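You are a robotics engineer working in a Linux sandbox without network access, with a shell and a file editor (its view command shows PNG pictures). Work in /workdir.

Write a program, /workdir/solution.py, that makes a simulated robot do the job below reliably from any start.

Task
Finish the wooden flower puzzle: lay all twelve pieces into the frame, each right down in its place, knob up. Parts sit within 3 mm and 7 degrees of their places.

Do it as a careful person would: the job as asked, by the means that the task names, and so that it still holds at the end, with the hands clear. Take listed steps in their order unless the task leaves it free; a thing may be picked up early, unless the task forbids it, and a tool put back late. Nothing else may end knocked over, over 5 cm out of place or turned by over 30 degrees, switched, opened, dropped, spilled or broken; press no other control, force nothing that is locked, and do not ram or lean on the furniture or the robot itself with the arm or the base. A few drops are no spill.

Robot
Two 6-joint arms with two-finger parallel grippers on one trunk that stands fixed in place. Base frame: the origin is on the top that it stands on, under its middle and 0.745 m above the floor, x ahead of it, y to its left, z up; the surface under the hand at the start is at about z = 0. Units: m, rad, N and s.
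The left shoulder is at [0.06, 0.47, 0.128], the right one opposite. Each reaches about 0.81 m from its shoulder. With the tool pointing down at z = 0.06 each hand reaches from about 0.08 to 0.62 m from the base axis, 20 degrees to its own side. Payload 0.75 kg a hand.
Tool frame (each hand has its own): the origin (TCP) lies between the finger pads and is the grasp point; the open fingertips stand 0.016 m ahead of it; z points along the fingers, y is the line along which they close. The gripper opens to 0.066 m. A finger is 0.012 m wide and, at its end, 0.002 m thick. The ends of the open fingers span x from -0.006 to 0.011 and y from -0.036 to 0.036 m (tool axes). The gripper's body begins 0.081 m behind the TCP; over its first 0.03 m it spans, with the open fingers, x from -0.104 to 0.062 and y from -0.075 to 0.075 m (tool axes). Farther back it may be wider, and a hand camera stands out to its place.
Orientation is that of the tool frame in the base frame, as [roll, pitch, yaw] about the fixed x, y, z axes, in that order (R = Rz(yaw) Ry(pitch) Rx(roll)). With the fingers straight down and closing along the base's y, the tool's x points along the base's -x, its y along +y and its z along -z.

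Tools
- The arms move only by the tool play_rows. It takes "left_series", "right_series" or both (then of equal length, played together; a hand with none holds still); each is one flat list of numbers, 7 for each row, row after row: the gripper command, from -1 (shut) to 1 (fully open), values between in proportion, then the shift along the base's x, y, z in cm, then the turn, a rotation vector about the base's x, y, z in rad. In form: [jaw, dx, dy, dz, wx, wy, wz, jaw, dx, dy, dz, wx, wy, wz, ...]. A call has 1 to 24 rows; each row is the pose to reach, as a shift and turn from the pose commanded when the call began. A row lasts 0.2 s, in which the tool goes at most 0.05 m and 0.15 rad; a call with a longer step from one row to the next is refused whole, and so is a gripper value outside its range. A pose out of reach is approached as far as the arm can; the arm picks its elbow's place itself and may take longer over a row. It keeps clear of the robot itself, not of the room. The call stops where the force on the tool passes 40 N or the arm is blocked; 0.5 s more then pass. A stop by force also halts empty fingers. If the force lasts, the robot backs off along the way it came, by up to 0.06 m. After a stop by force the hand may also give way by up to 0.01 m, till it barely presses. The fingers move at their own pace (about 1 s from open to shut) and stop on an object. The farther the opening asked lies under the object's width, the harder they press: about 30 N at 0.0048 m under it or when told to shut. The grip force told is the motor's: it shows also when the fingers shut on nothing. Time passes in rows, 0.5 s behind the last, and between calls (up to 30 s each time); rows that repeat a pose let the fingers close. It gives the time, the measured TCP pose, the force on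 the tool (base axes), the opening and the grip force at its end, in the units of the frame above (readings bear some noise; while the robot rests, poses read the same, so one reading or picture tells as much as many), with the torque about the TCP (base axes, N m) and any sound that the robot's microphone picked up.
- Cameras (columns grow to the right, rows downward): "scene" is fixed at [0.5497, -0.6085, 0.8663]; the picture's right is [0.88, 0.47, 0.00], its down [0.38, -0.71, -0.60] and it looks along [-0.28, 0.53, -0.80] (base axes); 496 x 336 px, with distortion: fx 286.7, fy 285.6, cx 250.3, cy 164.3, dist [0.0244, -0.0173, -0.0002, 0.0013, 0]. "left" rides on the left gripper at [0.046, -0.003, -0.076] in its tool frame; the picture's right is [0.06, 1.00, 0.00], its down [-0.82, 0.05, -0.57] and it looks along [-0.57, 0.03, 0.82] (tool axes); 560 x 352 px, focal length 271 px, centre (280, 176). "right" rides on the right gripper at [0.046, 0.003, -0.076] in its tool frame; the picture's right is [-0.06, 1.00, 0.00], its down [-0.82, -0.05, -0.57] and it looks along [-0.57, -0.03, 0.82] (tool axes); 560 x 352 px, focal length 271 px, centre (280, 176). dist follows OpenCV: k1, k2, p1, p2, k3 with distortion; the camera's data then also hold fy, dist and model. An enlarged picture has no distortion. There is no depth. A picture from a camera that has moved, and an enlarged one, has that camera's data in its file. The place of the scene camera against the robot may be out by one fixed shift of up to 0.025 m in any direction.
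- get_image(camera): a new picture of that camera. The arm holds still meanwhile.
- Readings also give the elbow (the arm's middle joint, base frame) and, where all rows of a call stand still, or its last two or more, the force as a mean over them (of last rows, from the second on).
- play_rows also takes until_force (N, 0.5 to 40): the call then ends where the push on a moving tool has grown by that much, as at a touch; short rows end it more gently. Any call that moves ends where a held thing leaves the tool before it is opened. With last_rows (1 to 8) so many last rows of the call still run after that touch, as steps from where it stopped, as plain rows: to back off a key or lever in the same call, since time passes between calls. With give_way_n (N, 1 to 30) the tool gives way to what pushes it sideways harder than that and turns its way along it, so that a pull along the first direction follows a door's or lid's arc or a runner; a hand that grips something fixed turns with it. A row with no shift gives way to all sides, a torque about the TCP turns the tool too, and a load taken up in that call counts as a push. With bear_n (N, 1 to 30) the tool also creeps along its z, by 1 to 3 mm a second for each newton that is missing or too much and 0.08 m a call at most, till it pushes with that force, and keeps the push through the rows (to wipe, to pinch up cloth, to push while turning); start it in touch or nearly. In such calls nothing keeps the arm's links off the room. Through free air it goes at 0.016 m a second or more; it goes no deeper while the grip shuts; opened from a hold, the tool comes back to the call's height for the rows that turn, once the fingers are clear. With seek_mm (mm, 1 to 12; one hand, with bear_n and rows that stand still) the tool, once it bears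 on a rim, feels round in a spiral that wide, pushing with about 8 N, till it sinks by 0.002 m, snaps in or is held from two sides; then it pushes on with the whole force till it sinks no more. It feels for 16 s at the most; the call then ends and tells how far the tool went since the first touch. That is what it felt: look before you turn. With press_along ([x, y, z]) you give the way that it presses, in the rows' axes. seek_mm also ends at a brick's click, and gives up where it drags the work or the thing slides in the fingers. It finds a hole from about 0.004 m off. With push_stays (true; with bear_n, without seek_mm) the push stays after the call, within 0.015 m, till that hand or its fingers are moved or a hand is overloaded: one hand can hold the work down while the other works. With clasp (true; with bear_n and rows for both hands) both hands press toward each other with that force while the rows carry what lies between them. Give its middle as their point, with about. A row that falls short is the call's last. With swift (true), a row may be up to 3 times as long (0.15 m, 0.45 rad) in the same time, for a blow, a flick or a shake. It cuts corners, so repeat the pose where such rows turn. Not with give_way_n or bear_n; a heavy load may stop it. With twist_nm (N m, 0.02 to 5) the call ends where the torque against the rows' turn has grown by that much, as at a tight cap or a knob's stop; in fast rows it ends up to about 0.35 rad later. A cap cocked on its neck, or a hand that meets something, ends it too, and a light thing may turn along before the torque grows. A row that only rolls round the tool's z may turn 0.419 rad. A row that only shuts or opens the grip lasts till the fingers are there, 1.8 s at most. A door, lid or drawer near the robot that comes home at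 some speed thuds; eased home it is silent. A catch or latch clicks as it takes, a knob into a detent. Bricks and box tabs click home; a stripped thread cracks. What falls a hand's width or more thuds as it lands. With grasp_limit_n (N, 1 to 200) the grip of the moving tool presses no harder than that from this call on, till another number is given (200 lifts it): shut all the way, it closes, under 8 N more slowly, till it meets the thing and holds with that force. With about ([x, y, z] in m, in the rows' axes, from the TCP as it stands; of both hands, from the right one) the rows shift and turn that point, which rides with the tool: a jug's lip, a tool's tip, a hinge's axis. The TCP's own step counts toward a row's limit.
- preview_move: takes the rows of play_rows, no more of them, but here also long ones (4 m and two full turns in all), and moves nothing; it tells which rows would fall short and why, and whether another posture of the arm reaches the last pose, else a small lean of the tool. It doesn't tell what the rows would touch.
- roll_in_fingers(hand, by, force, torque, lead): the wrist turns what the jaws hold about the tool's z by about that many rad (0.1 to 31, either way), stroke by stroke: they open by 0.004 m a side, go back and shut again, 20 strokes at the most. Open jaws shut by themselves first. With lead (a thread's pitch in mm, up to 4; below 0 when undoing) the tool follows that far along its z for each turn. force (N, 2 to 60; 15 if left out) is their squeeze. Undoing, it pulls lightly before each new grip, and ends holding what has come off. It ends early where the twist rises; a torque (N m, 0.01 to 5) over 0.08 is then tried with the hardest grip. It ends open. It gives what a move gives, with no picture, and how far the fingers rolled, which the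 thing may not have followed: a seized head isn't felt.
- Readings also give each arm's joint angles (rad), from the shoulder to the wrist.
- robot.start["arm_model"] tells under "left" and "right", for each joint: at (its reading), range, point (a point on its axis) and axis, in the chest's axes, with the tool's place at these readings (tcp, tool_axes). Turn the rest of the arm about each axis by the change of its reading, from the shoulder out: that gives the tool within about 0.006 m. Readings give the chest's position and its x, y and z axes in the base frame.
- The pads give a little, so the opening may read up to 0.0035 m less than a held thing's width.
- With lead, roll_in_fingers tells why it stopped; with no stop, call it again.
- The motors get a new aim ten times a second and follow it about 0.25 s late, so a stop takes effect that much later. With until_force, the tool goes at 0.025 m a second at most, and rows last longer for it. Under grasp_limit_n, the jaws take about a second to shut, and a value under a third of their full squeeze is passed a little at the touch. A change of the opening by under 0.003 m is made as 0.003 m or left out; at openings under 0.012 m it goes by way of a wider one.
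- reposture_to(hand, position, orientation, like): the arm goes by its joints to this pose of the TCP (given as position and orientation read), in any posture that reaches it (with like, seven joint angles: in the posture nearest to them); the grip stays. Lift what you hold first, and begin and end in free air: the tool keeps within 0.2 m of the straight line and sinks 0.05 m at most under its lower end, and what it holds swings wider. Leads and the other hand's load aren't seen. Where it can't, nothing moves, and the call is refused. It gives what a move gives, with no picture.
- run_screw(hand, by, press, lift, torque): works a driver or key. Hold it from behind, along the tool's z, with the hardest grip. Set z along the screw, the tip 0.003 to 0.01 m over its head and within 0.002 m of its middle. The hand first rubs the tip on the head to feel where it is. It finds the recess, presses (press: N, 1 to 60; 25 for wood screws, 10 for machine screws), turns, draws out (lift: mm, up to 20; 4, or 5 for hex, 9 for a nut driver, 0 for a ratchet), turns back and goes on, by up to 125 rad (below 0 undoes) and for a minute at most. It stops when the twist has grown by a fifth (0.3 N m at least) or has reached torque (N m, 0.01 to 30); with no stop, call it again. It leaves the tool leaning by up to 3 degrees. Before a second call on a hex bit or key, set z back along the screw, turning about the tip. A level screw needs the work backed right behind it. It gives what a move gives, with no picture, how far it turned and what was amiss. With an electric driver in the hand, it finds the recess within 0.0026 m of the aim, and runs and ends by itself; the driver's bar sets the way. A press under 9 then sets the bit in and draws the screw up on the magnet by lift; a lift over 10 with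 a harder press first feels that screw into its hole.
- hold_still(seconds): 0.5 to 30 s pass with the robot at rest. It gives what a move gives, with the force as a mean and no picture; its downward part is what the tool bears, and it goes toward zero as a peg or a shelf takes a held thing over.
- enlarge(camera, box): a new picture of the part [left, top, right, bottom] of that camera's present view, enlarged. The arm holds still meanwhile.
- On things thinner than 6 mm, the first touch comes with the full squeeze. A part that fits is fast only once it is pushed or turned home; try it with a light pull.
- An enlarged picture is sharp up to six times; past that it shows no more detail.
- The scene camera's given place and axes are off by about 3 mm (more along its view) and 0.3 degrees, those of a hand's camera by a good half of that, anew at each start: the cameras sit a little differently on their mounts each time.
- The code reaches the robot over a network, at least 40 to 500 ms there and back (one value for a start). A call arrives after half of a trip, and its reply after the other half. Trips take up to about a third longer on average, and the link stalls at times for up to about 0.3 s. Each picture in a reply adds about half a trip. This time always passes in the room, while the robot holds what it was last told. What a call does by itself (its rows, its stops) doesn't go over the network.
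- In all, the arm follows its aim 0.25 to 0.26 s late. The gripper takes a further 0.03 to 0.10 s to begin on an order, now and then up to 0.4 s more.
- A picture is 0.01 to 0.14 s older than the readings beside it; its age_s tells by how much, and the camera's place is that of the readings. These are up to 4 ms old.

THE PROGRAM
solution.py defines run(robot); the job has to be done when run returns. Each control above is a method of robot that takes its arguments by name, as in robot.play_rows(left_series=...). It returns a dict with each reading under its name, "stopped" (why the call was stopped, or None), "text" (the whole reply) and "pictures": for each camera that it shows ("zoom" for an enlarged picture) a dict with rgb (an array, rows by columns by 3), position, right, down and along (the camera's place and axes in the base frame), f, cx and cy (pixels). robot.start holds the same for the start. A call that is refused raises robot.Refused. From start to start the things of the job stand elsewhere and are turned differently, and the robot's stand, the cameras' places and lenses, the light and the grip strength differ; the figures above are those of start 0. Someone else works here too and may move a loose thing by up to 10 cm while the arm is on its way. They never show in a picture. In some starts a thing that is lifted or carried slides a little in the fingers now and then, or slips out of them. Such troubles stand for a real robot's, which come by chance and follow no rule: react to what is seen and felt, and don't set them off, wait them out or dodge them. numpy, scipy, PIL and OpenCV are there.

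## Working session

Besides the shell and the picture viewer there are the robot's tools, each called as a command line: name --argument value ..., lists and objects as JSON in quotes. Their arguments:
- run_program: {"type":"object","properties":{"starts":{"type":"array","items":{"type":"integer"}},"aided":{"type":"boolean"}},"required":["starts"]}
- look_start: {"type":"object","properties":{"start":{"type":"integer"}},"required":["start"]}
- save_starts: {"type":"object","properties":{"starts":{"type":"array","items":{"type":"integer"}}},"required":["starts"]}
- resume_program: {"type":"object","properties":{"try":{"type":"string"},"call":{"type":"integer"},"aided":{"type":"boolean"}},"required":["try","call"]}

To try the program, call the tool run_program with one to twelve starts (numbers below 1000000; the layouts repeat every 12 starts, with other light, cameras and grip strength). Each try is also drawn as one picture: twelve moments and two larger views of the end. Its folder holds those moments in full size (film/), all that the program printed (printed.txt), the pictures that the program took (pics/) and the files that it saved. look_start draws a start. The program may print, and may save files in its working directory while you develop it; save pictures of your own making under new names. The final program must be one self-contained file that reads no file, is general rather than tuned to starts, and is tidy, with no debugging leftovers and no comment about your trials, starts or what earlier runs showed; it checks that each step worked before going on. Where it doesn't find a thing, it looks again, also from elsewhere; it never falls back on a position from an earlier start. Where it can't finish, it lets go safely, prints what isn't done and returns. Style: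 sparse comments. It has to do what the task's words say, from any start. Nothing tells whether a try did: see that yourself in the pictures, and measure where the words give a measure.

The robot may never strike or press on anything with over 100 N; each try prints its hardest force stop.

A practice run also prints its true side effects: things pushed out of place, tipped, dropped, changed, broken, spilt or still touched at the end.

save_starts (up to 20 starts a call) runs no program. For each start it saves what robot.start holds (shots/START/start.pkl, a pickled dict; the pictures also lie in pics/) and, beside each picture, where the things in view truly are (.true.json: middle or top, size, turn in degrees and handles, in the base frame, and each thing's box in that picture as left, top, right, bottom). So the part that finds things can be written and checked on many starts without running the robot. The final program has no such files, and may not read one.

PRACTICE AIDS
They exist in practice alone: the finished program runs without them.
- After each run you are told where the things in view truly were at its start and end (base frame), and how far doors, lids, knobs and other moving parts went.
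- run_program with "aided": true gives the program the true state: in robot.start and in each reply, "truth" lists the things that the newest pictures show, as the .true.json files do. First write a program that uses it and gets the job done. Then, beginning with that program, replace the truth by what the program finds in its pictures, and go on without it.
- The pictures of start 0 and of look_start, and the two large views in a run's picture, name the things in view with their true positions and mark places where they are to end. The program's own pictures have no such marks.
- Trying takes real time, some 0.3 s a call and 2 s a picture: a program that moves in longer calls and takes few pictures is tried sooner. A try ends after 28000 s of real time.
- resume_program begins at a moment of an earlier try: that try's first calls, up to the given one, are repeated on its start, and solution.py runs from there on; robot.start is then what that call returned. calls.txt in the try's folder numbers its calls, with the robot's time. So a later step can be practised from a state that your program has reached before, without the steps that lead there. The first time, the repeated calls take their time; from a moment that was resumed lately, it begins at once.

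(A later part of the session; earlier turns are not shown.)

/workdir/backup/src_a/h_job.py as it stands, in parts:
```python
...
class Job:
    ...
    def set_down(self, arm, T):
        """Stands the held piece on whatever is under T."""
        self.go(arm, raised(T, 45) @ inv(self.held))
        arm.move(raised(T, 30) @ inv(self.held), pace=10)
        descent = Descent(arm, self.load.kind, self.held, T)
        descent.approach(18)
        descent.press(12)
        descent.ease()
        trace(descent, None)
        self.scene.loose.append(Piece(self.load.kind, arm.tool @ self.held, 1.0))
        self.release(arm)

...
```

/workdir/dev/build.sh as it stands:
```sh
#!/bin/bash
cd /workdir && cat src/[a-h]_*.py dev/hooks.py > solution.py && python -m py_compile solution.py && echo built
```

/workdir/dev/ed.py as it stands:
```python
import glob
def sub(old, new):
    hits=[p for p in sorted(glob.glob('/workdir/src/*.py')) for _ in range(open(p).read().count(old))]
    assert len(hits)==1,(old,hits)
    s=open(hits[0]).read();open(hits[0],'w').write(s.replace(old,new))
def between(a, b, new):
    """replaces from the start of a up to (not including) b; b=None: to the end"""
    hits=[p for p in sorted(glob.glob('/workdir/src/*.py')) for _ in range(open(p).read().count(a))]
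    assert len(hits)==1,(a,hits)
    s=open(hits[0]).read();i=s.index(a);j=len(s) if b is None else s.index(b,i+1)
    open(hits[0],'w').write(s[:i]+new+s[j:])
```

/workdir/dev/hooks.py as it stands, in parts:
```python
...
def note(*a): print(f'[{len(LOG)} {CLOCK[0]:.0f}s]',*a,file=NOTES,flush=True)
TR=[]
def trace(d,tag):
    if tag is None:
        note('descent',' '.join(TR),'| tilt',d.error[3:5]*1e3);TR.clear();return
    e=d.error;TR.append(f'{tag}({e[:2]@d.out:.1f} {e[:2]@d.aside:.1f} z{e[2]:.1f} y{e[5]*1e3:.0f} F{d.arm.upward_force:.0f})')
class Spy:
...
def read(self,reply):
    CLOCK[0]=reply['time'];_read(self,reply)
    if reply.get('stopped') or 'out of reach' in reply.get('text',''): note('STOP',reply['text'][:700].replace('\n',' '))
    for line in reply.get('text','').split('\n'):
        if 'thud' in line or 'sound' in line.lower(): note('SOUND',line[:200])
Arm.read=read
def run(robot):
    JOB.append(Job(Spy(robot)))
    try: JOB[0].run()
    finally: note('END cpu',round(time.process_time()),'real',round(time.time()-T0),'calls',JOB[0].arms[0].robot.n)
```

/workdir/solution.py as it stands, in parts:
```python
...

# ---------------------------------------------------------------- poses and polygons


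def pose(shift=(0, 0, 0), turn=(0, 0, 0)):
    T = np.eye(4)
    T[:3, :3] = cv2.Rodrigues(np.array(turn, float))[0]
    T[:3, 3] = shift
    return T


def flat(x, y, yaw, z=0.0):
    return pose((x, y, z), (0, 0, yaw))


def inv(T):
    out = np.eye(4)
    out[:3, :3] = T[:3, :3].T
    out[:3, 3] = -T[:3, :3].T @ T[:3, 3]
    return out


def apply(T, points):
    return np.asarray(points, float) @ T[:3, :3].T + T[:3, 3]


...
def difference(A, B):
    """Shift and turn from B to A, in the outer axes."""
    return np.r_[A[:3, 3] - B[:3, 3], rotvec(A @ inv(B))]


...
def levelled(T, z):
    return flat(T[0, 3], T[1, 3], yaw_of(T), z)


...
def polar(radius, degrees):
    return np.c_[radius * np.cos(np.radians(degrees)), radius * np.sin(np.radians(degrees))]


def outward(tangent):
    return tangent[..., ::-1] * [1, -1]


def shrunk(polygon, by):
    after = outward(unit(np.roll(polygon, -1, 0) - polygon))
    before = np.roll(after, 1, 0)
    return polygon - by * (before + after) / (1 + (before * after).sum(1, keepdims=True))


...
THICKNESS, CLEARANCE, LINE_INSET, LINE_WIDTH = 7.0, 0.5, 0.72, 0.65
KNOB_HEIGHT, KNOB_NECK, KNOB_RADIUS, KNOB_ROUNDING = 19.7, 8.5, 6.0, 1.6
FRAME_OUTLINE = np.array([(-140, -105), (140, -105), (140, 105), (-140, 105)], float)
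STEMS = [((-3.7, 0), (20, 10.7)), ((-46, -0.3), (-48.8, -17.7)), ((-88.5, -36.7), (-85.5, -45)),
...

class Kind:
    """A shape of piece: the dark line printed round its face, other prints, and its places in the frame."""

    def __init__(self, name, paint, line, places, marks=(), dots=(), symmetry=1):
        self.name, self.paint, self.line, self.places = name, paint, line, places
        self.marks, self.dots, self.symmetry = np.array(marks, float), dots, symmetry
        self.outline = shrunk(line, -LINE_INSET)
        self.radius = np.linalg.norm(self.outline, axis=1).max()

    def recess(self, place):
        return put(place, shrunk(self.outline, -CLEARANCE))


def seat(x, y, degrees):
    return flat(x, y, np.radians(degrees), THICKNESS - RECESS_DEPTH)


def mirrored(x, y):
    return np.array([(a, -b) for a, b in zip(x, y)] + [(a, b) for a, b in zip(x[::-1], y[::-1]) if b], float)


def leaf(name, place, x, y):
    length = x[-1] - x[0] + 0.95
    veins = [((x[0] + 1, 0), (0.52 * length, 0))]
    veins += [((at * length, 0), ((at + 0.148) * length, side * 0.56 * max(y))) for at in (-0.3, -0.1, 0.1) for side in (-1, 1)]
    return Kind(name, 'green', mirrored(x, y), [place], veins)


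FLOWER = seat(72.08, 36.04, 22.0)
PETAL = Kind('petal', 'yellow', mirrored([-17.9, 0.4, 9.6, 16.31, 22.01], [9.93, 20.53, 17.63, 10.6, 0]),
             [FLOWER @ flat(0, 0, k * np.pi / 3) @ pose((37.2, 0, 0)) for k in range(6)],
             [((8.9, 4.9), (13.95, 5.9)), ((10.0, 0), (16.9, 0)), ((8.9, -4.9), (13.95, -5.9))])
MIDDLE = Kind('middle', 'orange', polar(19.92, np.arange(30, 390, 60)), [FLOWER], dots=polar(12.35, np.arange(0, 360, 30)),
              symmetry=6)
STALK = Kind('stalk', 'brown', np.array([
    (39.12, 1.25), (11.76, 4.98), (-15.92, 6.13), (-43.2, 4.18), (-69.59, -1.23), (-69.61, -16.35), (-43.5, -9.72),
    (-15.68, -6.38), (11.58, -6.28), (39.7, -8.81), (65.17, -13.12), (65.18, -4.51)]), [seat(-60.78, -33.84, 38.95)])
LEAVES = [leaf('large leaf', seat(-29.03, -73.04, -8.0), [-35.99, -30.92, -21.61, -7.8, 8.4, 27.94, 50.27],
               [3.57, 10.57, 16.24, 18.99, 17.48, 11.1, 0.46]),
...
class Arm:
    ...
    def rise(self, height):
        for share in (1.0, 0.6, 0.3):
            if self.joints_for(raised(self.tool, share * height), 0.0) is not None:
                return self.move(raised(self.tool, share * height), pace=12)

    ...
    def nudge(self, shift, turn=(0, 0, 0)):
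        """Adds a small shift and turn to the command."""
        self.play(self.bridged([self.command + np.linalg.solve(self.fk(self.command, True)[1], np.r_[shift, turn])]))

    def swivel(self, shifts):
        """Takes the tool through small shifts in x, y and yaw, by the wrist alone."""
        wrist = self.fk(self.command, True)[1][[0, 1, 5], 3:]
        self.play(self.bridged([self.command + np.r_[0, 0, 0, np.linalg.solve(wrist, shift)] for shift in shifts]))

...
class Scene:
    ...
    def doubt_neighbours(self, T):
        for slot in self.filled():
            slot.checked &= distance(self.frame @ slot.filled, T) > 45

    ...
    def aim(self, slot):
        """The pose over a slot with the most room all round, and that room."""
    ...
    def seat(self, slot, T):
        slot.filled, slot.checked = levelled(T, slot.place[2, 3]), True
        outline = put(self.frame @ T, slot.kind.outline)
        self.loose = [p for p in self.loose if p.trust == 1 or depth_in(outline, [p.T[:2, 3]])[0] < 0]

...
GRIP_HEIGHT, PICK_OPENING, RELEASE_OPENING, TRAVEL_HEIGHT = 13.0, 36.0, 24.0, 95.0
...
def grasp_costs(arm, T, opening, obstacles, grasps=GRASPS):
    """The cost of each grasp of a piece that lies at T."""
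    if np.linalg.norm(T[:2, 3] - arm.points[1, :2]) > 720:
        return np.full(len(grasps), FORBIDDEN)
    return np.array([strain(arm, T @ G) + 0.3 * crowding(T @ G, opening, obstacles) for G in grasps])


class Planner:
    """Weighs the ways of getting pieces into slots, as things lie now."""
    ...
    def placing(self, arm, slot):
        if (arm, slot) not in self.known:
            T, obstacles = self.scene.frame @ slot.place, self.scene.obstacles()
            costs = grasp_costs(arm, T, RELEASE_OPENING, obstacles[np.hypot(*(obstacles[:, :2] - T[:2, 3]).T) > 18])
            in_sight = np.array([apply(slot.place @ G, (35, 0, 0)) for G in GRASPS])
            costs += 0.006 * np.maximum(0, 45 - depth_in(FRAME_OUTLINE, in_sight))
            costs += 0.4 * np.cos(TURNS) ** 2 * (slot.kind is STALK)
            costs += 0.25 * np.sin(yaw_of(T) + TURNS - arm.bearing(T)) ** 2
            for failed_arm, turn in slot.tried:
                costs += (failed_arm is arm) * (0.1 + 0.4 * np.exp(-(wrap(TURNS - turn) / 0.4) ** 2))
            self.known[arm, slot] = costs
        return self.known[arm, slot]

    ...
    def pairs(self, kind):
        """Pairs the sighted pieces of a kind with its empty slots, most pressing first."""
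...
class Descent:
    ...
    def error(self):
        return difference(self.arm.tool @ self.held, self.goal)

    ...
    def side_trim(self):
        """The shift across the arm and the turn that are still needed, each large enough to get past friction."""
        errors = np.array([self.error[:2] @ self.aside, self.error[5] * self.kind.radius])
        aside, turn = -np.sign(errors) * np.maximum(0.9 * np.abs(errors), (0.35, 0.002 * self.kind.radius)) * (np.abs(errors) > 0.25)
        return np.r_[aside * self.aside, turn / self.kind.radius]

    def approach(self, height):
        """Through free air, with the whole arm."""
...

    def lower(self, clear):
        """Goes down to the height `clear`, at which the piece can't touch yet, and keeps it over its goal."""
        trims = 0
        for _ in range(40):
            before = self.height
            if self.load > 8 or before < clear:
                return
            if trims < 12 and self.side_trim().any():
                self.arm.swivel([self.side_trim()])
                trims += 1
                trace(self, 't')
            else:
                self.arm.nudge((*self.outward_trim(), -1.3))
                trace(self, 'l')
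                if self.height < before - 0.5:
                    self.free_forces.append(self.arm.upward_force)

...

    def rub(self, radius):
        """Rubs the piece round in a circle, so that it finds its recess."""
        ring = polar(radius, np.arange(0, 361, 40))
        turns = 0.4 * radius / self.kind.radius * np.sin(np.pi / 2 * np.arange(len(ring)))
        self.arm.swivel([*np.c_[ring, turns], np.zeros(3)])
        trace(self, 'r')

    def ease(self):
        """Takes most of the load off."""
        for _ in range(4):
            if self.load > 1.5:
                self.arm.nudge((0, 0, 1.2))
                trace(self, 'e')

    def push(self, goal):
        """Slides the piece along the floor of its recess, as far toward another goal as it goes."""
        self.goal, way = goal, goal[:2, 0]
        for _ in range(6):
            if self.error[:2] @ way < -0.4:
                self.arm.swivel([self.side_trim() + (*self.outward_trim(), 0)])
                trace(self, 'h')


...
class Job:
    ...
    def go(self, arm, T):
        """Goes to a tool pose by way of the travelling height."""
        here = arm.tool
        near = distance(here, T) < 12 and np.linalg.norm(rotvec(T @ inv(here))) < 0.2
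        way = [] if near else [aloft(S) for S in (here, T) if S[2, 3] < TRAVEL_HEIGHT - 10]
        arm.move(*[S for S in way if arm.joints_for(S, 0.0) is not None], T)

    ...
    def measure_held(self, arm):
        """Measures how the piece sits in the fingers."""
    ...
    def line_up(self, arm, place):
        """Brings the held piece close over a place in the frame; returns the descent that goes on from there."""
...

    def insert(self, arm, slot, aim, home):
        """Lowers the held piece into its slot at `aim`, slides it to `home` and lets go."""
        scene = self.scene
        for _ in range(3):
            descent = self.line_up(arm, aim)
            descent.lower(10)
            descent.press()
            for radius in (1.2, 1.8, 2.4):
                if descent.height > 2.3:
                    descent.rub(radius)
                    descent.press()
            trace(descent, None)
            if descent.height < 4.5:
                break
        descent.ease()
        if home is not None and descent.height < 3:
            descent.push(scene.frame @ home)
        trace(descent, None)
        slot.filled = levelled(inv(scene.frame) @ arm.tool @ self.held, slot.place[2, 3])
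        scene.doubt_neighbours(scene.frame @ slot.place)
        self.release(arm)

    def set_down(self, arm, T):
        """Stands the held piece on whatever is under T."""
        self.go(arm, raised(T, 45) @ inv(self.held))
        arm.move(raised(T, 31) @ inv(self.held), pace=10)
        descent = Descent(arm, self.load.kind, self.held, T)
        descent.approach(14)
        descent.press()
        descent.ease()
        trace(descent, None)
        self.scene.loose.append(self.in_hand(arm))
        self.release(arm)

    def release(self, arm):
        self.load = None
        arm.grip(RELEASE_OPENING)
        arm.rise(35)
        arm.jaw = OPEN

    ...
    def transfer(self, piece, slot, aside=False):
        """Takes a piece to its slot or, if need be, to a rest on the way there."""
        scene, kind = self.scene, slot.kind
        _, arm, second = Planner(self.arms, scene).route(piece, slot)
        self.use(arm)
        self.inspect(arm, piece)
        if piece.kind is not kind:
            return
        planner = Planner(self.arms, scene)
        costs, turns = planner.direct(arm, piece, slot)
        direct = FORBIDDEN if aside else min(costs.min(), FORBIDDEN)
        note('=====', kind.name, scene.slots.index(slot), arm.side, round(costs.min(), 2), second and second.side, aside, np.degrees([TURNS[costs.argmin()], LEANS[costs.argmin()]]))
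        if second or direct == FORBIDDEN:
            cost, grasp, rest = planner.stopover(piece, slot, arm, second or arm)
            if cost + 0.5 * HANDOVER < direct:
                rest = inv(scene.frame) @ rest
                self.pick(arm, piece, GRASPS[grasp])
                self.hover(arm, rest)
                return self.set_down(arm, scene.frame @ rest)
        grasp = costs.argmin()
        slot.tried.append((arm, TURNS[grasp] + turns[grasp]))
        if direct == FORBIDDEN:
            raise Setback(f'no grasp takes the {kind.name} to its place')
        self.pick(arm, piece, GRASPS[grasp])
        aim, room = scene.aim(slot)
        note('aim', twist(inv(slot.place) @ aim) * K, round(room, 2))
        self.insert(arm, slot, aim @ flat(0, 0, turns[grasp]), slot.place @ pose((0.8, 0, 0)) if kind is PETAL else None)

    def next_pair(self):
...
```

```bash
cd /workdir && cp -r src backup/src_b && python - <<'EOF'
import sys;sys.path.insert(0,'dev')
from ed import *
between('class Kind:','    def recess(','''class Kind:
    """A shape of piece: the dark line printed round its face, other prints, and its places in the frame.
    It goes into its recess tipped toward `lead` (degrees) by `tilt`, and `short` of its place."""

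    def __init__(self, name, paint, line, places, tilt, short, lead=0.0, marks=(), dots=(), symmetry=1):
        self.name, self.paint, self.line, self.places = name, paint, line, places
        self.marks, self.dots, self.symmetry = np.array(marks, float), dots, symmetry
        self.outline = shrunk(line, -LINE_INSET)
        self.radius = np.linalg.norm(self.outline, axis=1).max()
        self.lead = x, y = polar(1.0, np.array([lead]))[0]
        self.entry = SOLE @ pose((-short * x, -short * y, 0), (-tilt * y, tilt * x, 0)) @ inv(SOLE)

''')
sub("FRAME_OUTLINE = np.array","SOLE = pose((0, 0, -THICKNESS))\nFRAME_OUTLINE = np.array")
sub("return Kind(name, 'green', mirrored(x, y), [place], veins)","return Kind(name, 'green', mirrored(x, y), [place], 4.2 / x[-1], 3.0, marks=veins)")
sub('''for k in range(6)],
             [((8.9, 4.9)''','''for k in range(6)], 0.16, 1.8,
             marks=[((8.9, 4.9)''')
sub('''[FLOWER], dots=polar(12.35, np.arange(0, 360, 30)),
              symmetry=6)''','''[FLOWER], 0.17, 2.0,
              dots=polar(12.35, np.arange(0, 360, 30)), symmetry=6)''')
sub("(65.17, -13.12), (65.18, -4.51)]), [seat(-60.78, -33.84, 38.95)])","(65.17, -13.12), (65.18, -4.51)]),\n    [seat(-60.78, -33.84, 38.95)], 0.15, 1.5, lead=90)")
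sub("return difference(self.arm.tool @ self.held, self.goal)","return difference(self.arm.tool @ self.held @ SOLE, self.goal @ SOLE)")
between('    def lower(self, clear):','    def rub(','''    def trim(self):
        for _ in range(5):
            if np.linalg.norm(self.side_trim() * (1, 1, self.kind.radius)) > 0.45:
                self.arm.swivel([self.side_trim()])
                trace(self, 't')

    def lower(self, clear, end):
        """Goes down to a height, or till the piece bears on something. Above the height `clear` it can't."""
        for _ in range(40):
            before = self.height
            if before < end or self.load > (8 if before > clear else 3):
                return
            self.arm.nudge((*(-0.4 * self.error[:2] * (self.load < 2) - 0.15 * self.out), -1.3))
            trace(self, 'l')
            if clear < self.height < before - 0.5:
                self.free_forces.append(self.arm.upward_force)

    def press(self, load=3.0):
        for _ in range(12):
            if self.load < load:
                self.arm.nudge((*(-0.3 * self.out), -1.3))
                trace(self, 'p')

    def slide(self, way):
        """Swings the piece along, till its leading edge meets the wall of the recess."""
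        for _ in range(5):
            if self.error[:2] @ way < 1.0:
                self.arm.swivel([(*(1.4 * way), 0)])
                trace(self, 's')
                self.press(1.5)

    def level(self, lead):
        """Lets the piece down flat, about a point of its leading edge."""
        steps = int(np.hypot(*self.error[3:5]) / 0.03 + 0.6)
        turn = np.r_[-self.error[3:5] / max(steps, 1), 0]
        for _ in range(steps):
            tool = self.arm.tool
            shift = np.cross(turn, tool[:3, 3] - apply(tool @ self.held, lead))
            self.arm.nudge(shift + (0, 0, 0.7 * np.clip(self.load - 3, -2, 6)), turn)
            trace(self, 'v')

''')
between('    def push(self, goal):','\n\n# ------','')
between('    def insert(self, arm, slot','    def set_down','''    def insert(self, arm, slot, aim, turn):
        """Dips the held piece's leading edge into its recess, slides it home, lays it flat and lets go."""
        scene, kind = self.scene, slot.kind
        for _ in range(3):
            descent = self.line_up(arm, aim @ kind.entry @ turn)
            self.enter(descent, aim, turn)
            trace(descent, None)
            if descent.height < 4.5:
                break
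        descent.ease()
        trace(descent, None)
        slot.filled = levelled(inv(scene.frame) @ arm.tool @ self.held, slot.place[2, 3])
        scene.doubt_neighbours(scene.frame @ slot.place)
        self.release(arm)

    def enter(self, descent, aim, turn):
        kind, place = descent.kind, self.scene.frame @ aim
        descent.trim()
        descent.lower(10, 5)
        descent.goal = place @ turn
        descent.slide(place[:2, :2] @ kind.lead)
        descent.level(apply(inv(turn), (*(kind.lead * (kind.outline @ kind.lead).max()), -THICKNESS)))
        descent.press()
        for radius in (2.0, 3.0):
            if descent.height > 2.5:
                descent.rub(radius)
                descent.press()

''')
sub("        self.insert(arm, slot, aim @ flat(0, 0, turns[grasp]), slot.place @ pose((0.8, 0, 0)) if kind is PETAL else None)\n",
    "        self.insert(arm, slot, aim, flat(0, 0, turns[grasp]))\n")
sub('''        descent.approach(14)
        descent.press()
''','''        descent.approach(18)
        descent.lower(12, -30)
''')
sub('''            T, obstacles = self.scene.frame @ slot.place, self.scene.obstacles()
            costs = grasp_costs(arm, T, RELEASE_OPENING, obstacles[np.hypot(*(obstacles[:, :2] - T[:2, 3]).T) > 18])
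''','''            T, obstacles = self.scene.frame @ slot.place, self.scene.obstacles()
            obstacles = obstacles[np.hypot(*(obstacles[:, :2] - T[:2, 3]).T) > 18]
            costs = np.maximum(*(grasp_costs(arm, S, RELEASE_OPENING, obstacles) for S in (T, T @ slot.kind.entry)))
''')
EOF
python - <<'EOF'
import re
s=open('/workdir/dev/hooks.py').read()
s=s.replace("""e=d.error;TR.append(f'{tag}({e[:2]@d.out:.1f} {e[:2]@d.aside:.1f} z{e[2]:.1f} y{e[5]*1e3:.0f} F{d.arm.upward_force:.0f})')""",
"""e=d.error;w=getattr(d,'way',d.out);TR.append(f'{tag}({e[:2]@w:.1f} {e[:2]@outward(w):.1f} z{e[2]:.1f} y{e[5]*1e3:.0f} t{-e[3:5]@outward(w)*1e3:.0f} F{d.load if d.free_forces else 0:.0f})')""")
s=s.replace("def run(robot):","""_enter=Job.enter
def enter(self,d,aim,turn):
    d.way=(self.scene.frame@aim)[:2,:2]@d.kind.lead;TR.clear()
    TR.append(f'way{np.degrees(np.arctan2(d.way@d.aside,d.way@d.out)):.0f} cam{np.degrees(np.arctan2(-d.arm.tool[:2,0]@d.aside,-d.arm.tool[:2,0]@d.out)):.0f}')
    _enter(self,d,aim,turn)
Job.enter=enter
def run(robot):""")
open('/workdir/dev/hooks.py','w').write(s)
EOF
cat > dev/x_rub.py <<'EOF'

_np=Job.next_pair
def next_pair(self):
    if self.scene.frame[0,3]<330: return Planner(self.arms,self.scene).pairs(PETAL)[0]
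    return _np(self)
Job.next_pair=next_pair
def insert(self,arm,slot,aim,turn):
    for k,r in enumerate((0,0,1.0,1.0,1.0,1.5,1.5,1.5)):
        off=polar(r,np.array([k*110.0]))[0]
        A=aim@pose((*off,0))
        d=self.line_up(arm,A@slot.kind.entry@turn)
        note('TRIAL',r,off*(1,-1))
        self.enter(d,A,turn)
        trace(d,None);d.ease()
        self.measure_held(arm)
        arm.rise(20)
    raise SystemError('experiment over')
Job.insert=insert
EOF
dev/build.sh && cat dev/x_rub.py >> solution.py; python dev/t25.py 2>&1 | tail -5
```

```text
built
```

run_program --starts '[0,1]' --aided true

```text
start 0: the program crashed; ended at 79 s after 32 calls; force stops 0; side effects: none; picture: runs/024_start0/film.png
truly, at the start (base frame, m): puzzle frame middle [0.308, -0.021, 0.009], turned 162.0 degrees; yellow petal piece middle [0.463, 0.173, 0.022], turned 125.0 degrees; yellow petal piece middle [0.344, 0.272, 0.022], turned 84.0 degrees; yellow petal piece middle [0.192, 0.367, 0.019], turned -60.0 degrees; yellow petal piece middle [0.465, -0.424, 0.022], turned 158.0 degrees; yellow petal piece middle [0.354, -0.411, 0.022], turned 24.0 degrees; yellow petal piece middle [0.232, -0.272, 0.022], turned 174.0 degrees; orange middle piece middle [0.353, -0.3, 0.022], turned -80.0 degrees; large leaf piece middle [0.327, 0.386, 0.022], turned 124.0 degrees; long leaf piece middle [0.458, -0.295, 0.022], turned 151.0 degrees; broad leaf piece middle [0.202, -0.416, 0.018], turned -175.0 degrees; small leaf piece middle [0.253, 0.257, 0.022], turned -54.0 degrees; brown stalk piece middle [0.415, 0.319, 0.022], turned -80.0 degrees; puzzle pieces board middle [0.35, -0.333, 0.004], turned -92.0 degrees; puzzle parts board middle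 [0.333, 0.275, 0.004], turned -85.0 degrees
truly, at the end (base frame, m): puzzle frame middle [0.308, -0.021, 0.009], turned 162.0 degrees; yellow petal piece middle [0.463, 0.173, 0.022], turned 125.0 degrees; yellow petal piece middle [0.344, 0.272, 0.022], turned 84.0 degrees; yellow petal piece middle [0.192, 0.367, 0.019], turned -60.0 degrees; yellow petal piece middle [0.465, -0.424, 0.022], turned 158.0 degrees; yellow petal piece middle [0.354, -0.411, 0.022], turned 24.0 degrees; yellow petal piece middle [0.232, -0.272, 0.022], turned 174.0 degrees; orange middle piece middle [0.353, -0.3, 0.022], turned -80.0 degrees; large leaf piece middle [0.327, 0.386, 0.022], turned 124.0 degrees; long leaf piece middle [0.458, -0.295, 0.022], turned 151.0 degrees; broad leaf piece middle [0.202, -0.416, 0.018], turned -175.0 degrees; small leaf piece middle [0.253, 0.257, 0.022], turned -54.0 degrees; brown stalk piece middle [0.415, 0.319, 0.022], turned -80.0 degrees; puzzle parts board middle [0.333, 0.275, 0.004], turned -85.0 degrees; puzzle pieces board middle [0.35, -0.333, 0.004], turned -92.0 degrees
Traceback (most recent call last):
  File "solution.py", line 1715, in run
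    try: JOB[0].run()
         ~~~~~~~~~~^^
  File "solution.py", line 1651, in run
    if not self.step():
           ~~~~~~~~~^^
  File "solution.py", line 1636, in step
    elif pair := self.next_pair():
                 ~~~~~~~~~~~~~~^^
  File "solution.py", line 1720, in next_pair
    if self.scene.frame[0,3]<330: return Planner(self.arms,self.scene).pairs(PETAL)[0]
                                         ~~~~~~~~~~~~~~~~~~~~~~~~~~~~~~~~~~~~~~~~~~^^^
IndexError: list index out of range

start 1: the program crashed; ended at 490 s after 480 calls; force stops 0; side effects: pz leaf0 is still touched; picture: runs/024_start1/film.png
truly, at the start (base frame, m): puzzle frame middle [0.354, -0.009, 0.009], turned -89.0 degrees; yellow petal piece middle [0.46, 0.185, 0.022], turned -115.0 degrees; yellow petal piece middle [0.357, 0.24, 0.022], turned 1.0 degrees; yellow petal piece middle [0.112, 0.242, 0.014], turned 118.0 degrees; yellow petal piece middle [0.471, -0.391, 0.022], turned -8.0 degrees; yellow petal piece middle [0.34, -0.44, 0.022], turned 59.0 degrees; yellow petal piece middle [0.228, -0.279, 0.022], turned 52.0 degrees; orange middle piece middle [0.372, -0.33, 0.022], turned -144.0 degrees; large leaf piece middle [0.355, 0.353, 0.022], turned 130.0 degrees; long leaf piece middle [0.482, -0.271, 0.019], turned -120.0 degrees; broad leaf piece middle [0.249, -0.388, 0.022], turned -38.0 degrees; small leaf piece middle [0.281, 0.245, 0.022], turned 165.0 degrees; brown stalk piece middle [0.435, 0.312, 0.022], turned -85.0 degrees; puzzle parts board middle [0.35, 0.275, 0.004], turned -90.0 degrees; puzzle pieces board middle [0.347, -0.329, 0.004], turned -89.0 degrees
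truly, at the end (base frame, m): puzzle frame middle [0.353, -0.008, 0.009], turned -90.0 degrees; yellow petal piece middle [0.46, 0.185, 0.022], turned -115.0 degrees; yellow petal piece middle [0.357, 0.24, 0.022], turned 1.0 degrees; yellow petal piece middle [0.471, -0.391, 0.022], turned -8.0 degrees; yellow petal piece middle [0.34, -0.44, 0.022], turned 59.0 degrees; yellow petal piece middle [0.228, -0.279, 0.022], turned 52.0 degrees; orange middle piece middle [0.372, -0.33, 0.022], turned -144.0 degrees; large leaf piece middle [0.277, 0.016, 0.034], turned -97.0 degrees; long leaf piece middle [0.482, -0.271, 0.019], turned -120.0 degrees; broad leaf piece middle [0.249, -0.388, 0.022], turned -38.0 degrees; small leaf piece middle [0.281, 0.245, 0.022], turned 165.0 degrees; brown stalk piece middle [0.435, 0.312, 0.022], turned -85.0 degrees; puzzle pieces board middle [0.347, -0.329, 0.004], turned -89.0 degrees; puzzle parts board middle [0.35, 0.275, 0.004], turned -90.0 degrees; yellow t-shirt middle [0.305, -0.586, 0.028], its own corners (two of the hem, then the upper outer ends) [[0.242, -0.568, 0.002], [0.271, -0.655, 0.002], [0.301, -0.682, 0.001], [0.261, -0.504, 0.001]], the middle of its top edge [0.405, -0.607, 0.002], 20% lying open
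Setback: the large leaf does not show in the fingers
Traceback (most recent call last):
  File "solution.py", line 1715, in run
    try: JOB[0].run()
         ~~~~~~~~~~^^
  File "solution.py", line 1651, in run
    if not self.step():
           ~~~~~~~~~^^
  File "solution.py", line 1637, in step
    self.fill(*pair)
    ~~~~~~~~~^^^^^^^
  File "solution.py", line 1620, in fill
    self.transfer(piece, slot)
    ~~~~~~~~~~~~~^^^^^^^^^^^^^
  File "solution.py", line 1596, in transfer
    self.insert(arm, slot, aim, flat(0, 0, turns[grasp]))
    ~~~~~~~~~~~^^^^^^^^^^^^^^^^^^^^^^^^^^^^^^^^^^^^^^^^^^
  File "solution.py", line 1733, in insert
    raise SystemError('experiment over')
SystemError: experiment over
```

```bash
cd /workdir; for s in 1; do grep -E "TRIAL|descent|END|held|SETB" runs/024_start$s/notes.txt | cut -c1-1400; done
```

```text
[30 147s] held 0.55 61 change [  0.    0.1  -0.3 -21.4  12.4  -3.8] knob [2.5 0.  8. ] axis [20.1 -2.5]
[32 154s] held 0.48 61 change [ 0.   0.   0.1  5.9  2.2 -0.4] knob [2.4 0.1 7.8] axis [16.   2.3]
[34 154s] TRIAL 0 [ 0. -0.]
[34 177s] descent way34 cam154 t(0.2 0.1 z19.6 y-1 t2 F-1) l(0.4 0.0 z19.5 y-1 t2 F1) l(0.1 0.3 z17.3 y-2 t1 F-1) l(-0.8 0.9 z15.9 y-2 t2 F0) l(-0.8 0.9 z15.9 y-2 t2 F-0) l(-0.6 0.8 z15.9 y-2 t2 F-1) l(-0.3 0.6 z15.8 y-3 t1 F0) l(0.6 -0.0 z15.8 y-4 t-3 F1) l(1.1 -0.4 z15.5 y-3 t-5 F1) l(0.7 -0.0 z14.1 y-4 t-7 F2) l(-0.0 0.4 z11.8 y-3 t-4 F0) l(0.3 0.1 z11.7 y-3 t-7 F0) l(0.1 0.3 z10.5 y-3 t-7 F2) l(-0.2 0.4 z9.3 y-3 t-7 F1) l(-0.3 0.4 z8.9 y-4 t-8 F1) l(0.5 -0.1 z8.8 y-4 t-11 F2) l(0.8 -0.5 z8.1 y-5 t-13 F2) l(-0.1 0.3 z6.1 y-5 t-11 F2) l(0.1 -0.0 z5.8 y-5 t-12 F2) l(0.3 -0.9 z5.2 y-5 t-16 F4) s(-2.0 -2.1 z3.7 y-3 t63 F4) s(-2.0 -2.1 z3.7 y-3 t63 F7) s(-0.2 -1.5 z2.8 y-1 t53 F2) s(0.1 -1.1 z2.4 y0 t51 F2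) s(0.6 -1.3 z2.1 y4 t46 F3) v(0.5 -1.7 z0.7 y2 t33 F7) v(0.9 -1.8 z0.4 y1 t7 F4) | tilt [ 7.2 -2.1]
[35 179s] held 0.31 58 change [ 0.3  1.1  4.3 76.5  6.2  7.3] knob [2.8 0.3 3.6] axis [-47.1  45.8]
[35 179s] SETBACK the large leaf does not show in the fingers
[35 208s] descent e(0.9 -1.8 z0.4 y2 t5 F2) e(0.9 -1.7 z0.4 y2 t5 F-0) a(-3.5 0.2 z29.9 y-2 t-5 F0) a(-2.6 0.3 z28.0 y-0 t-3 F-0) a(-1.1 0.2 z25.3 y-0 t-3 F1) a(0.4 0.1 z22.9 y-1 t-5 F0) a(1.7 -0.0 z22.1 y0 t-9 F0) a(3.0 0.2 z21.1 y-1 t-15 F2) a(1.9 0.7 z17.8 y1 t-8 F0) l(1.0 0.8 z17.2 y1 t-4 F1) l(1.1 0.7 z16.1 y3 t-7 F1) l(1.1 0.7 z15.4 y3 t-7 F1) l(0.4 0.6 z13.6 y2 t-7 F0) l(-0.4 0.6 z12.8 y2 t-7 F1) l(-0.7 0.4 z11.1 y0 t-7 F-1) l(-0.6 0.4 z10.0 y-0 t-6 F-0) l(-0.4 0.4 z8.9 y2 t-6 F0) l(-0.8 0.2 z7.3 y-0 t-6 F0) l(-0.0 0.0 z5.5 y-1 t-6 F-0) l(-0.7 -0.1 z4.8 y-1 t-6 F-1) l(-0.2 -0.3 z2.9 y-1 t-5 F0) l(-0.2 -0.3 z2.0 y-1 t-5 F-0) l(0.2 -0.5 z0.8 y-1 t-5 F3) l(-0.2 -0.2 z-0.2 y1 t-7 F3) e(-0.2 -0.2 z-0.2 y1 t-7 F1) | tilt [-7.4 -4.6]
[40 234s] held 0.53 61 change [-0.6 -0.1  0.8 -8.7 -0.5  4.1] knob [ 2.4 -0.2  7. ] axis [  0.8 -10.7]
[42 239s] held 0.48 60 change [-0.  -0.   0.1 10.6  1.   1. ] knob [ 2.4 -0.   7. ] axis [-0.9 -0.2]
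[44 239s] TRIAL 0 [ 0. -0.]
[44 259s] descent way34 cam-160 t(-0.2 0.4 z16.1 y-2 t3 F-0) l(-0.3 -0.5 z15.5 y-2 t1 F1) l(-1.1 -0.1 z14.3 y-2 t3 F1) l(-0.9 -0.3 z14.3 y-2 t1 F1) l(-0.6 -0.5 z14.3 y-2 t-1 F0) l(-0.4 -0.6 z13.3 y-2 t-1 F1) l(-0.3 -0.5 z12.3 y-3 t-3 F0) l(-0.0 -0.7 z11.8 y-3 t-5 F1) l(-0.9 -0.4 z9.9 y-3 t-3 F0) l(-0.6 -0.5 z9.7 y-3 t-5 F0) l(-0.1 -0.5 z9.7 y-3 t-8 F2) l(-0.5 -0.4 z8.3 y-3 t-8 F2) l(-0.3 -0.6 z8.3 y-4 t-10 F2) l(0.1 -0.7 z7.7 y-4 t-12 F2) l(-1.0 0.0 z5.7 y-4 t-8 F2) l(-0.9 -0.1 z5.7 y-4 t-10 F4) s(-3.8 -0.1 z5.6 y-3 t74 F4) s(-2.5 -0.6 z5.6 y-4 t67 F2) s(0.4 -0.4 z4.7 y-3 t57 F2) s(0.4 -0.4 z4.7 y-3 t57 F2) s(1.5 -0.4 z4.3 y-2 t49 F2) v(0.9 -0.5 z1.1 y-4 t34 F5) v(1.5 -0.4 z1.0 y-0 t6 F4) | tilt [ 5.9 -0.7]
[45 261s] held 0.5 63 change [-0.2 -0.  -0.2 -4.  -5.1  3.8] knob [ 2.1 -0.1  7.2] axis [-4.8 -5.4]
[46 264s] held 0.51 61 change [  0.3   0.1   0.3   8.6 -17.9   3.4] knob [ 2.2 -0.1  6.8] axis [-24.3  -1.5]
[48 271s] held 0.47 61 change [-0.  -0.  -0.1 -3.2  0.7  1. ] knob [ 2.2 -0.1  6.9] axis [-22.8  -4.5]
[50 271s] TRIAL 0 [-0. -0.]
[50 292s] descent way34 cam-160 t(-0.4 0.5 z17.5 y-6 t2 F-1) l(-0.5 0.5 z17.3 y-4 t2 F-1) l(-0.0 0.2 z17.2 y-4 t0 F0) l(0.1 0.3 z16.1 y-4 t-2 F1) l(-0.2 0.0 z14.6 y-4 t-2 F0) l(-0.0 0.1 z13.9 y-5 t-4 F-1) l(0.3 -0.2 z13.1 y-5 t-4 F-0) l(-1.0 0.5 z10.7 y-5 t-2 F1) l(-1.2 0.9 z9.7 y-5 t-0 F0) l(-0.7 0.2 z8.7 y-5 t-2 F-0) l(-0.6 0.1 z7.3 y-5 t-2 F0) l(-0.8 0.2 z5.7 y-6 t-2 F-0) l(-0.7 0.0 z4.9 y-7 t-2 F3) s(-3.6 -0.1 z4.9 y-6 t82 F2) s(-1.5 -0.6 z4.4 y-6 t73 F1) p(-1.4 -0.6 z4.3 y-6 t73 F1) p(-0.9 -0.7 z3.5 y-6 t68 F1) p(-0.2 -0.7 z2.7 y-6 t64 F5) s(0.1 -1.3 z0.6 y-4 t61 F3) s(0.2 -1.3 z0.5 y-5 t60 F3) s(0.2 -1.2 z0.5 y-3 t57 F6) v(0.6 -1.2 z0.4 y-2 t35 F6) v(1.3 -1.1 z0.3 y-3 t4 F4) | tilt [ 4. -2.]
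[51 293s] held 0.4 62 change [  0.5   0.1   2.   79.5 -13.1  -0.3] knob [2.3 0.8 5. ] axis [-54.8  69.4]
[52 296s] held 0.55 62 change [  0.   -0.1  -1.4 -48.3 -44.6   3.6] knob [1.9 0.1 6.4] axis [-86.4  11.9]
[54 303s] held 0.49 62 change [-0.1 -0.  -0.1 -8.5  1.6  2.7] knob [ 1.9 -0.   6.5] axis [-82.8   4. ]
[56 303s] TRIAL 1.0 [-0.8  0.6]
[56 325s] descent way34 cam-160 t(-0.2 -1.0 z19.6 y7 t-6 F-1) t(0.3 -1.0 z19.4 y7 t-8 F-0) t(-0.3 0.2 z19.3 y-1 t-5 F-1) l(-0.3 0.2 z19.2 y-1 t-5 F-1) l(-0.3 0.2 z18.4 y-1 t-5 F-1) l(-0.4 -0.1 z17.6 y-1 t-5 F-0) l(-0.2 -0.1 z15.6 y-2 t-7 F1) l(-0.1 -0.2 z14.8 y-2 t-7 F1) l(0.3 -0.4 z14.1 y-2 t-8 F0) l(-0.7 0.2 z11.9 y-2 t-6 F-1) l(-0.5 0.1 z11.4 y-2 t-6 F1) l(-0.3 -0.1 z10.3 y-2 t-8 F0) l(-0.1 -0.2 z9.2 y-2 t-6 F-1) l(-1.2 0.3 z6.7 y-1 t-6 F0) l(-1.1 0.5 z5.6 y-1 t-4 F-1) l(-0.8 0.2 z5.3 y-1 t-5 F-0) l(-0.7 -0.6 z4.5 y0 t-6 F1) s(-3.5 -0.8 z4.4 y-1 t75 F4) s(-0.9 -1.6 z3.8 y-2 t64 F6) s(-0.8 -1.6 z3.8 y-2 t62 F4) s(2.0 -1.5 z3.2 y3 t48 F-1) p(2.0 -1.5 z3.1 y3 t48 F0) p(1.6 -1.4 z1.3 y2 t48 F2) v(1.9 -1.3 z0.4 y-1 t29 F7) v(2.4 -1.3 z0.3 y1 t3 F6) | tilt [ 2.9 -1.8]
[57 326s] held 0.49 62 change [-0.1 -0.1  0.2 15.3 -2.   9. ] knob [1.7 0.2 6.3] axis [-88.4  18.4]
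[58 329s] held 0.53 62 change [  0.4   0.1  -0.1  -9.3 -38.6  -1.1] knob [ 1.6 -0.1  6.4] axis [-123.6    0.5]
[60 335s] held 0.48 62 change [ -0.1  -0.   -0.2 -10.3   2.6  -1.8] knob [ 1.6 -0.2  6.6] axis [-118.7   -8.9]
[62 335s] TRIAL 1.0 [0.9 0.5]
[62 356s] descent way34 cam-159 t(-0.8 0.6 z17.6 y-1 t12 F-2) l(-0.1 -0.6 z17.4 y2 t9 F-1) l(-0.7 -0.3 z15.3 y2 t8 F-2) l(-0.2 -0.6 z15.1 y4 t7 F-1) l(-0.6 -0.1 z13.7 y4 t6 F-1) l(-0.2 -0.3 z13.5 y4 t6 F-0) l(-0.6 -0.2 z12.0 y5 t6 F0) l(-0.9 -0.2 z10.5 y5 t6 F0) l(-0.8 -0.3 z10.4 y4 t4 F-0) l(-0.8 -0.1 z9.3 y3 t2 F0) l(-0.6 -0.1 z8.9 y3 t2 F1) l(-0.4 -0.3 z8.8 y5 t2 F0) l(0.2 -0.4 z7.8 y5 t-1 F1) l(-0.7 0.1 z6.5 y5 t2 F1) l(-0.3 -0.1 z6.3 y5 t0 F1) l(0.1 -0.0 z6.1 y5 t-1 F2) l(0.2 -0.6 z4.7 y4 t-2 F1) s(-2.5 -0.6 z4.4 y5 t80 F0) p(-1.6 -0.7 z4.4 y5 t76 F4) s(-1.3 -1.0 z4.1 y5 t75 F5) s(-0.1 -0.9 z3.4 y8 t67 F3) s(-0.2 -0.9 z3.3 y8 t67 F2) s(-0.4 -0.9 z1.7 y8 t65 F4) v(-0.4 -1.3 z0.3 y9 t36 F6) v(0.3 -1.2 z0.3 y7 t4 F6) | tilt [4.1 2.3]
[63 359s] held 0.49 62 change [-0.1 -0.1  0.5 20.9 -1.2  2.3] knob [1.3 0.1 6.2] axis [-124.7   11.2]
[64 362s] held 0.57 62 change [  0.6   0.2  -0.4 -16.8 -78.4 -12.2] knob [ 1.1 -0.4  6.7] axis [-195.9  -23.7]
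[66 367s] held 0.49 62 change [ 0.2  0.1  0.3 26.3  6.5 -2.6] knob [ 1.2 -0.1  6.3] axis [-196.     3.4]
[68 367s] TRIAL 1.0 [ 0.2 -1. ]
[68 390s] descent way34 cam-160 t(-0.1 -0.4 z20.1 y-2 t8 F-3) l(-0.1 -0.4 z20.0 y-1 t8 F-2) l(0.1 -0.6 z18.5 y-2 t6 F-0) l(0.3 -0.5 z18.1 y-2 t5 F-1) l(-1.0 0.1 z15.1 y-3 t10 F-1) l(-1.3 0.4 z13.4 y-2 t9 F-1) l(-1.2 0.3 z13.3 y-1 t8 F-0) l(-0.7 0.1 z13.1 y-1 t6 F-0) l(-0.5 -0.1 z12.9 y-2 t5 F-0) l(-0.3 -0.2 z12.8 y1 t5 F0) l(0.9 -0.3 z12.3 y1 t-0 F0) l(0.7 -0.6 z11.1 y-0 t-0 F1) l(-0.4 0.3 z8.0 y-0 t3 F0) l(-0.4 0.4 z7.9 y-1 t4 F-1) l(0.3 0.2 z7.3 y-1 t-0 F-0) l(0.5 0.1 z6.6 y-1 t-1 F0) l(0.0 0.2 z4.5 y-1 t2 F5) s(-2.2 -0.6 z4.2 y-0 t81 F3) s(-1.0 -0.2 z3.6 y0 t75 F1) p(-0.9 -0.3 z3.4 y0 t74 F3) s(-0.8 -0.2 z3.3 y0 t74 F2) s(0.5 0.4 z2.6 y1 t68 F2) s(0.4 -0.0 z2.1 y4 t65 F2) v(0.9 -0.7 z0.7 y10 t34 F6) v(1.4 -0.5 z0.6 y5 t4 F5) | tilt [ 2.8 -6.2]
[69 392s] held 0.43 62 change [-0.2 -0.1  0.4  4.3 -3.2 -7.5] knob [ 0.9 -0.   6. ] axis [-200.1    6.8]
[70 395s] held 0.53 64 change [ -0.   -0.    0.  -13.8 -11.3   6.2] knob [ 0.8 -0.2  6. ] axis [-207.5   -9.4]
[72 402s] held 0.49 64 change [-0.1 -0.  -0.2  0.8  7.1 -1.9] knob [ 0.8 -0.2  6.2] axis [-200.9   -6.9]
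[74 402s] TRIAL 1.5 [-1.5  0.3]
[74 421s] descent way34 cam-160 t(1.0 -0.2 z18.9 y-5 t5 F0) t(-0.6 -1.3 z17.7 y-2 t14 F-3) t(-0.1 -0.4 z17.6 y-1 t11 F-1) l(0.3 -0.6 z17.4 y-1 t9 F0) l(0.7 -1.1 z17.0 y2 t6 F0) l(0.2 -0.7 z15.2 y3 t8 F0) l(-0.1 -0.4 z13.1 y2 t8 F-0) l(-0.5 -0.1 z11.7 y2 t8 F1) l(-0.9 0.1 z10.1 y2 t8 F0) l(-0.4 -0.1 z9.7 y2 t8 F-0) l(-1.2 0.2 z7.7 y2 t8 F1) l(-1.0 0.1 z7.5 y1 t7 F1) l(-0.6 -0.1 z6.7 y2 t7 F1) l(-0.2 -0.1 z5.4 y4 t6 F1) l(-0.3 -0.2 z5.0 y4 t6 F4) s(-3.2 -0.6 z4.5 y5 t86 F7) s(-3.2 -0.8 z4.4 y4 t86 F4) s(-2.9 -0.9 z4.3 y5 t81 F6) s(-2.5 -1.0 z4.1 y6 t77 F7) s(2.4 -1.4 z2.0 y8 t55 F2) v(2.4 -1.2 z0.1 y10 t38 F6) v(2.8 -1.0 z-0.0 y12 t12 F7) | tilt [11.1 -4.7]
[75 424s] held 0.46 64 change [ -0.3  -0.3   0.1 -21.6  -8.9  -5. ] knob [ 0.3 -0.3  6.2] axis [-204.  -30.]
[76 426s] held 0.55 64 change [  0.4   0.1   0.4  12.5 -19.6  -0.3] knob [ 0.4 -0.2  5.8] axis [-225.6  -22.9]
[78 432s] held 0.48 64 change [-0.1  0.  -0.1  6.   6.1 -1.5] knob [ 0.4 -0.2  5.8] axis [-221.4  -15.6]
[80 432s] TRIAL 1.5 [0.7 1.3]
[80 456s] descent way34 cam-161 t(-1.1 0.1 z19.2 y-1 t14 F-0) t(-1.2 0.3 z19.2 y0 t14 F-2) l(-1.2 0.3 z19.2 y0 t14 F-4) l(-1.0 0.6 z19.1 y1 t13 F-3) l(-0.8 1.7 z18.6 y4 t15 F-2) l(-0.5 1.5 z18.1 y3 t14 F0) l(-0.0 0.8 z16.6 y2 t13 F-1) l(-0.0 0.9 z15.4 y2 t12 F0) l(0.7 0.5 z14.8 y1 t11 F1) l(1.1 0.2 z14.5 y1 t8 F1) l(1.0 -0.0 z12.4 y1 t8 F1) l(0.7 0.2 z10.6 y1 t8 F1) l(0.1 -0.1 z9.0 y1 t8 F1) l(-0.2 0.0 z7.5 y0 t8 F0) l(-0.5 -0.5 z6.0 y-0 t8 F2) l(-0.5 -0.7 z5.9 y-0 t8 F2) l(-0.3 -1.0 z5.5 y1 t6 F4) s(-3.7 -2.2 z4.0 y3 t86 F4) s(-3.1 -2.5 z3.7 y3 t84 F2) s(-0.8 -2.2 z3.0 y5 t73 F1) p(-1.1 -1.9 z0.9 y4 t72 F2) s(-1.0 -1.8 z0.8 y4 t72 F-0) p(-0.9 -1.8 z0.8 y4 t72 F1) p(-0.8 -1.8 z0.6 y4 t72 F4) s(-1.0 -2.0 z0.2 y4 t66 F6) v(-0.5 -2.1 z0.2 y8 t34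 F6) v(0.1 -2.0 z0.1 y11 t0 F6) | tilt [ 0.  -2.1]
[81 459s] held 0.41 63 change [ -0.4  -0.3   0.  -25.6   2.3  -1.3] knob [ 0.1 -0.4  5.9] axis [-212.8  -39.7]
[82 462s] held 0.52 62 change [  0.5   0.3   0.2  20.9 -39.6  -7.2] knob [ 0.  -0.4  5.7] axis [-255.2  -29.7]
[84 468s] held 0.47 62 change [ 0.3  0.2  0.5 35.2  4.8 -5.2] knob [ 0.2 -0.   5.2] axis [-259.9    5.4]
[86 468s] TRIAL 1.5 [ 1.  -1.1]
[86 487s] descent way34 cam-162 t(0.9 -0.5 z16.2 y-0 t8 F2) l(0.1 -0.2 z13.1 y-1 t10 F1) l(0.4 -0.4 z12.9 y-1 t8 F1) l(-0.4 0.2 z10.4 y-1 t12 F0) l(-0.3 -0.0 z9.5 y-1 t10 F0) l(-0.2 -0.0 z9.3 y-1 t10 F1) l(0.2 -0.2 z9.0 y-1 t8 F0) l(-0.3 0.3 z6.6 y-2 t10 F0) l(-0.4 0.3 z6.5 y-2 t10 F-1) l(-0.1 -0.1 z5.2 y-3 t7 F-0) l(0.0 -0.1 z5.0 y-3 t7 F0) l(-0.1 -0.2 z4.1 y-3 t7 F4) s(-3.1 -0.3 z4.0 y1 t90 F0) p(-3.1 -0.4 z4.1 y0 t91 F4) s(-2.7 -0.7 z3.7 y-2 t83 F6) s(-0.6 -0.2 z1.6 y-2 t72 F6) s(-0.6 -0.1 z1.5 y-2 t72 F4) s(-0.5 -0.0 z1.5 y0 t69 F6) v(-0.2 -0.2 z0.6 y8 t51 F7) v(0.1 -0.4 z0.4 y7 t30 F5) v(0.5 -0.1 z0.2 y8 t3 F5) | tilt [ 2.4 -3.4]
[87 488s] held 0.39 60 change [ -0.3  -0.    0.    2.9   1.7 -11.7] knob [-0.1 -0.   5.2] axis [-259.     8.7]
[87 490s] END cpu 61 real 586 calls 480
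```

```bash
cd /workdir && dev/build.sh && cp -r src backup/src_c
```

```text
built
```

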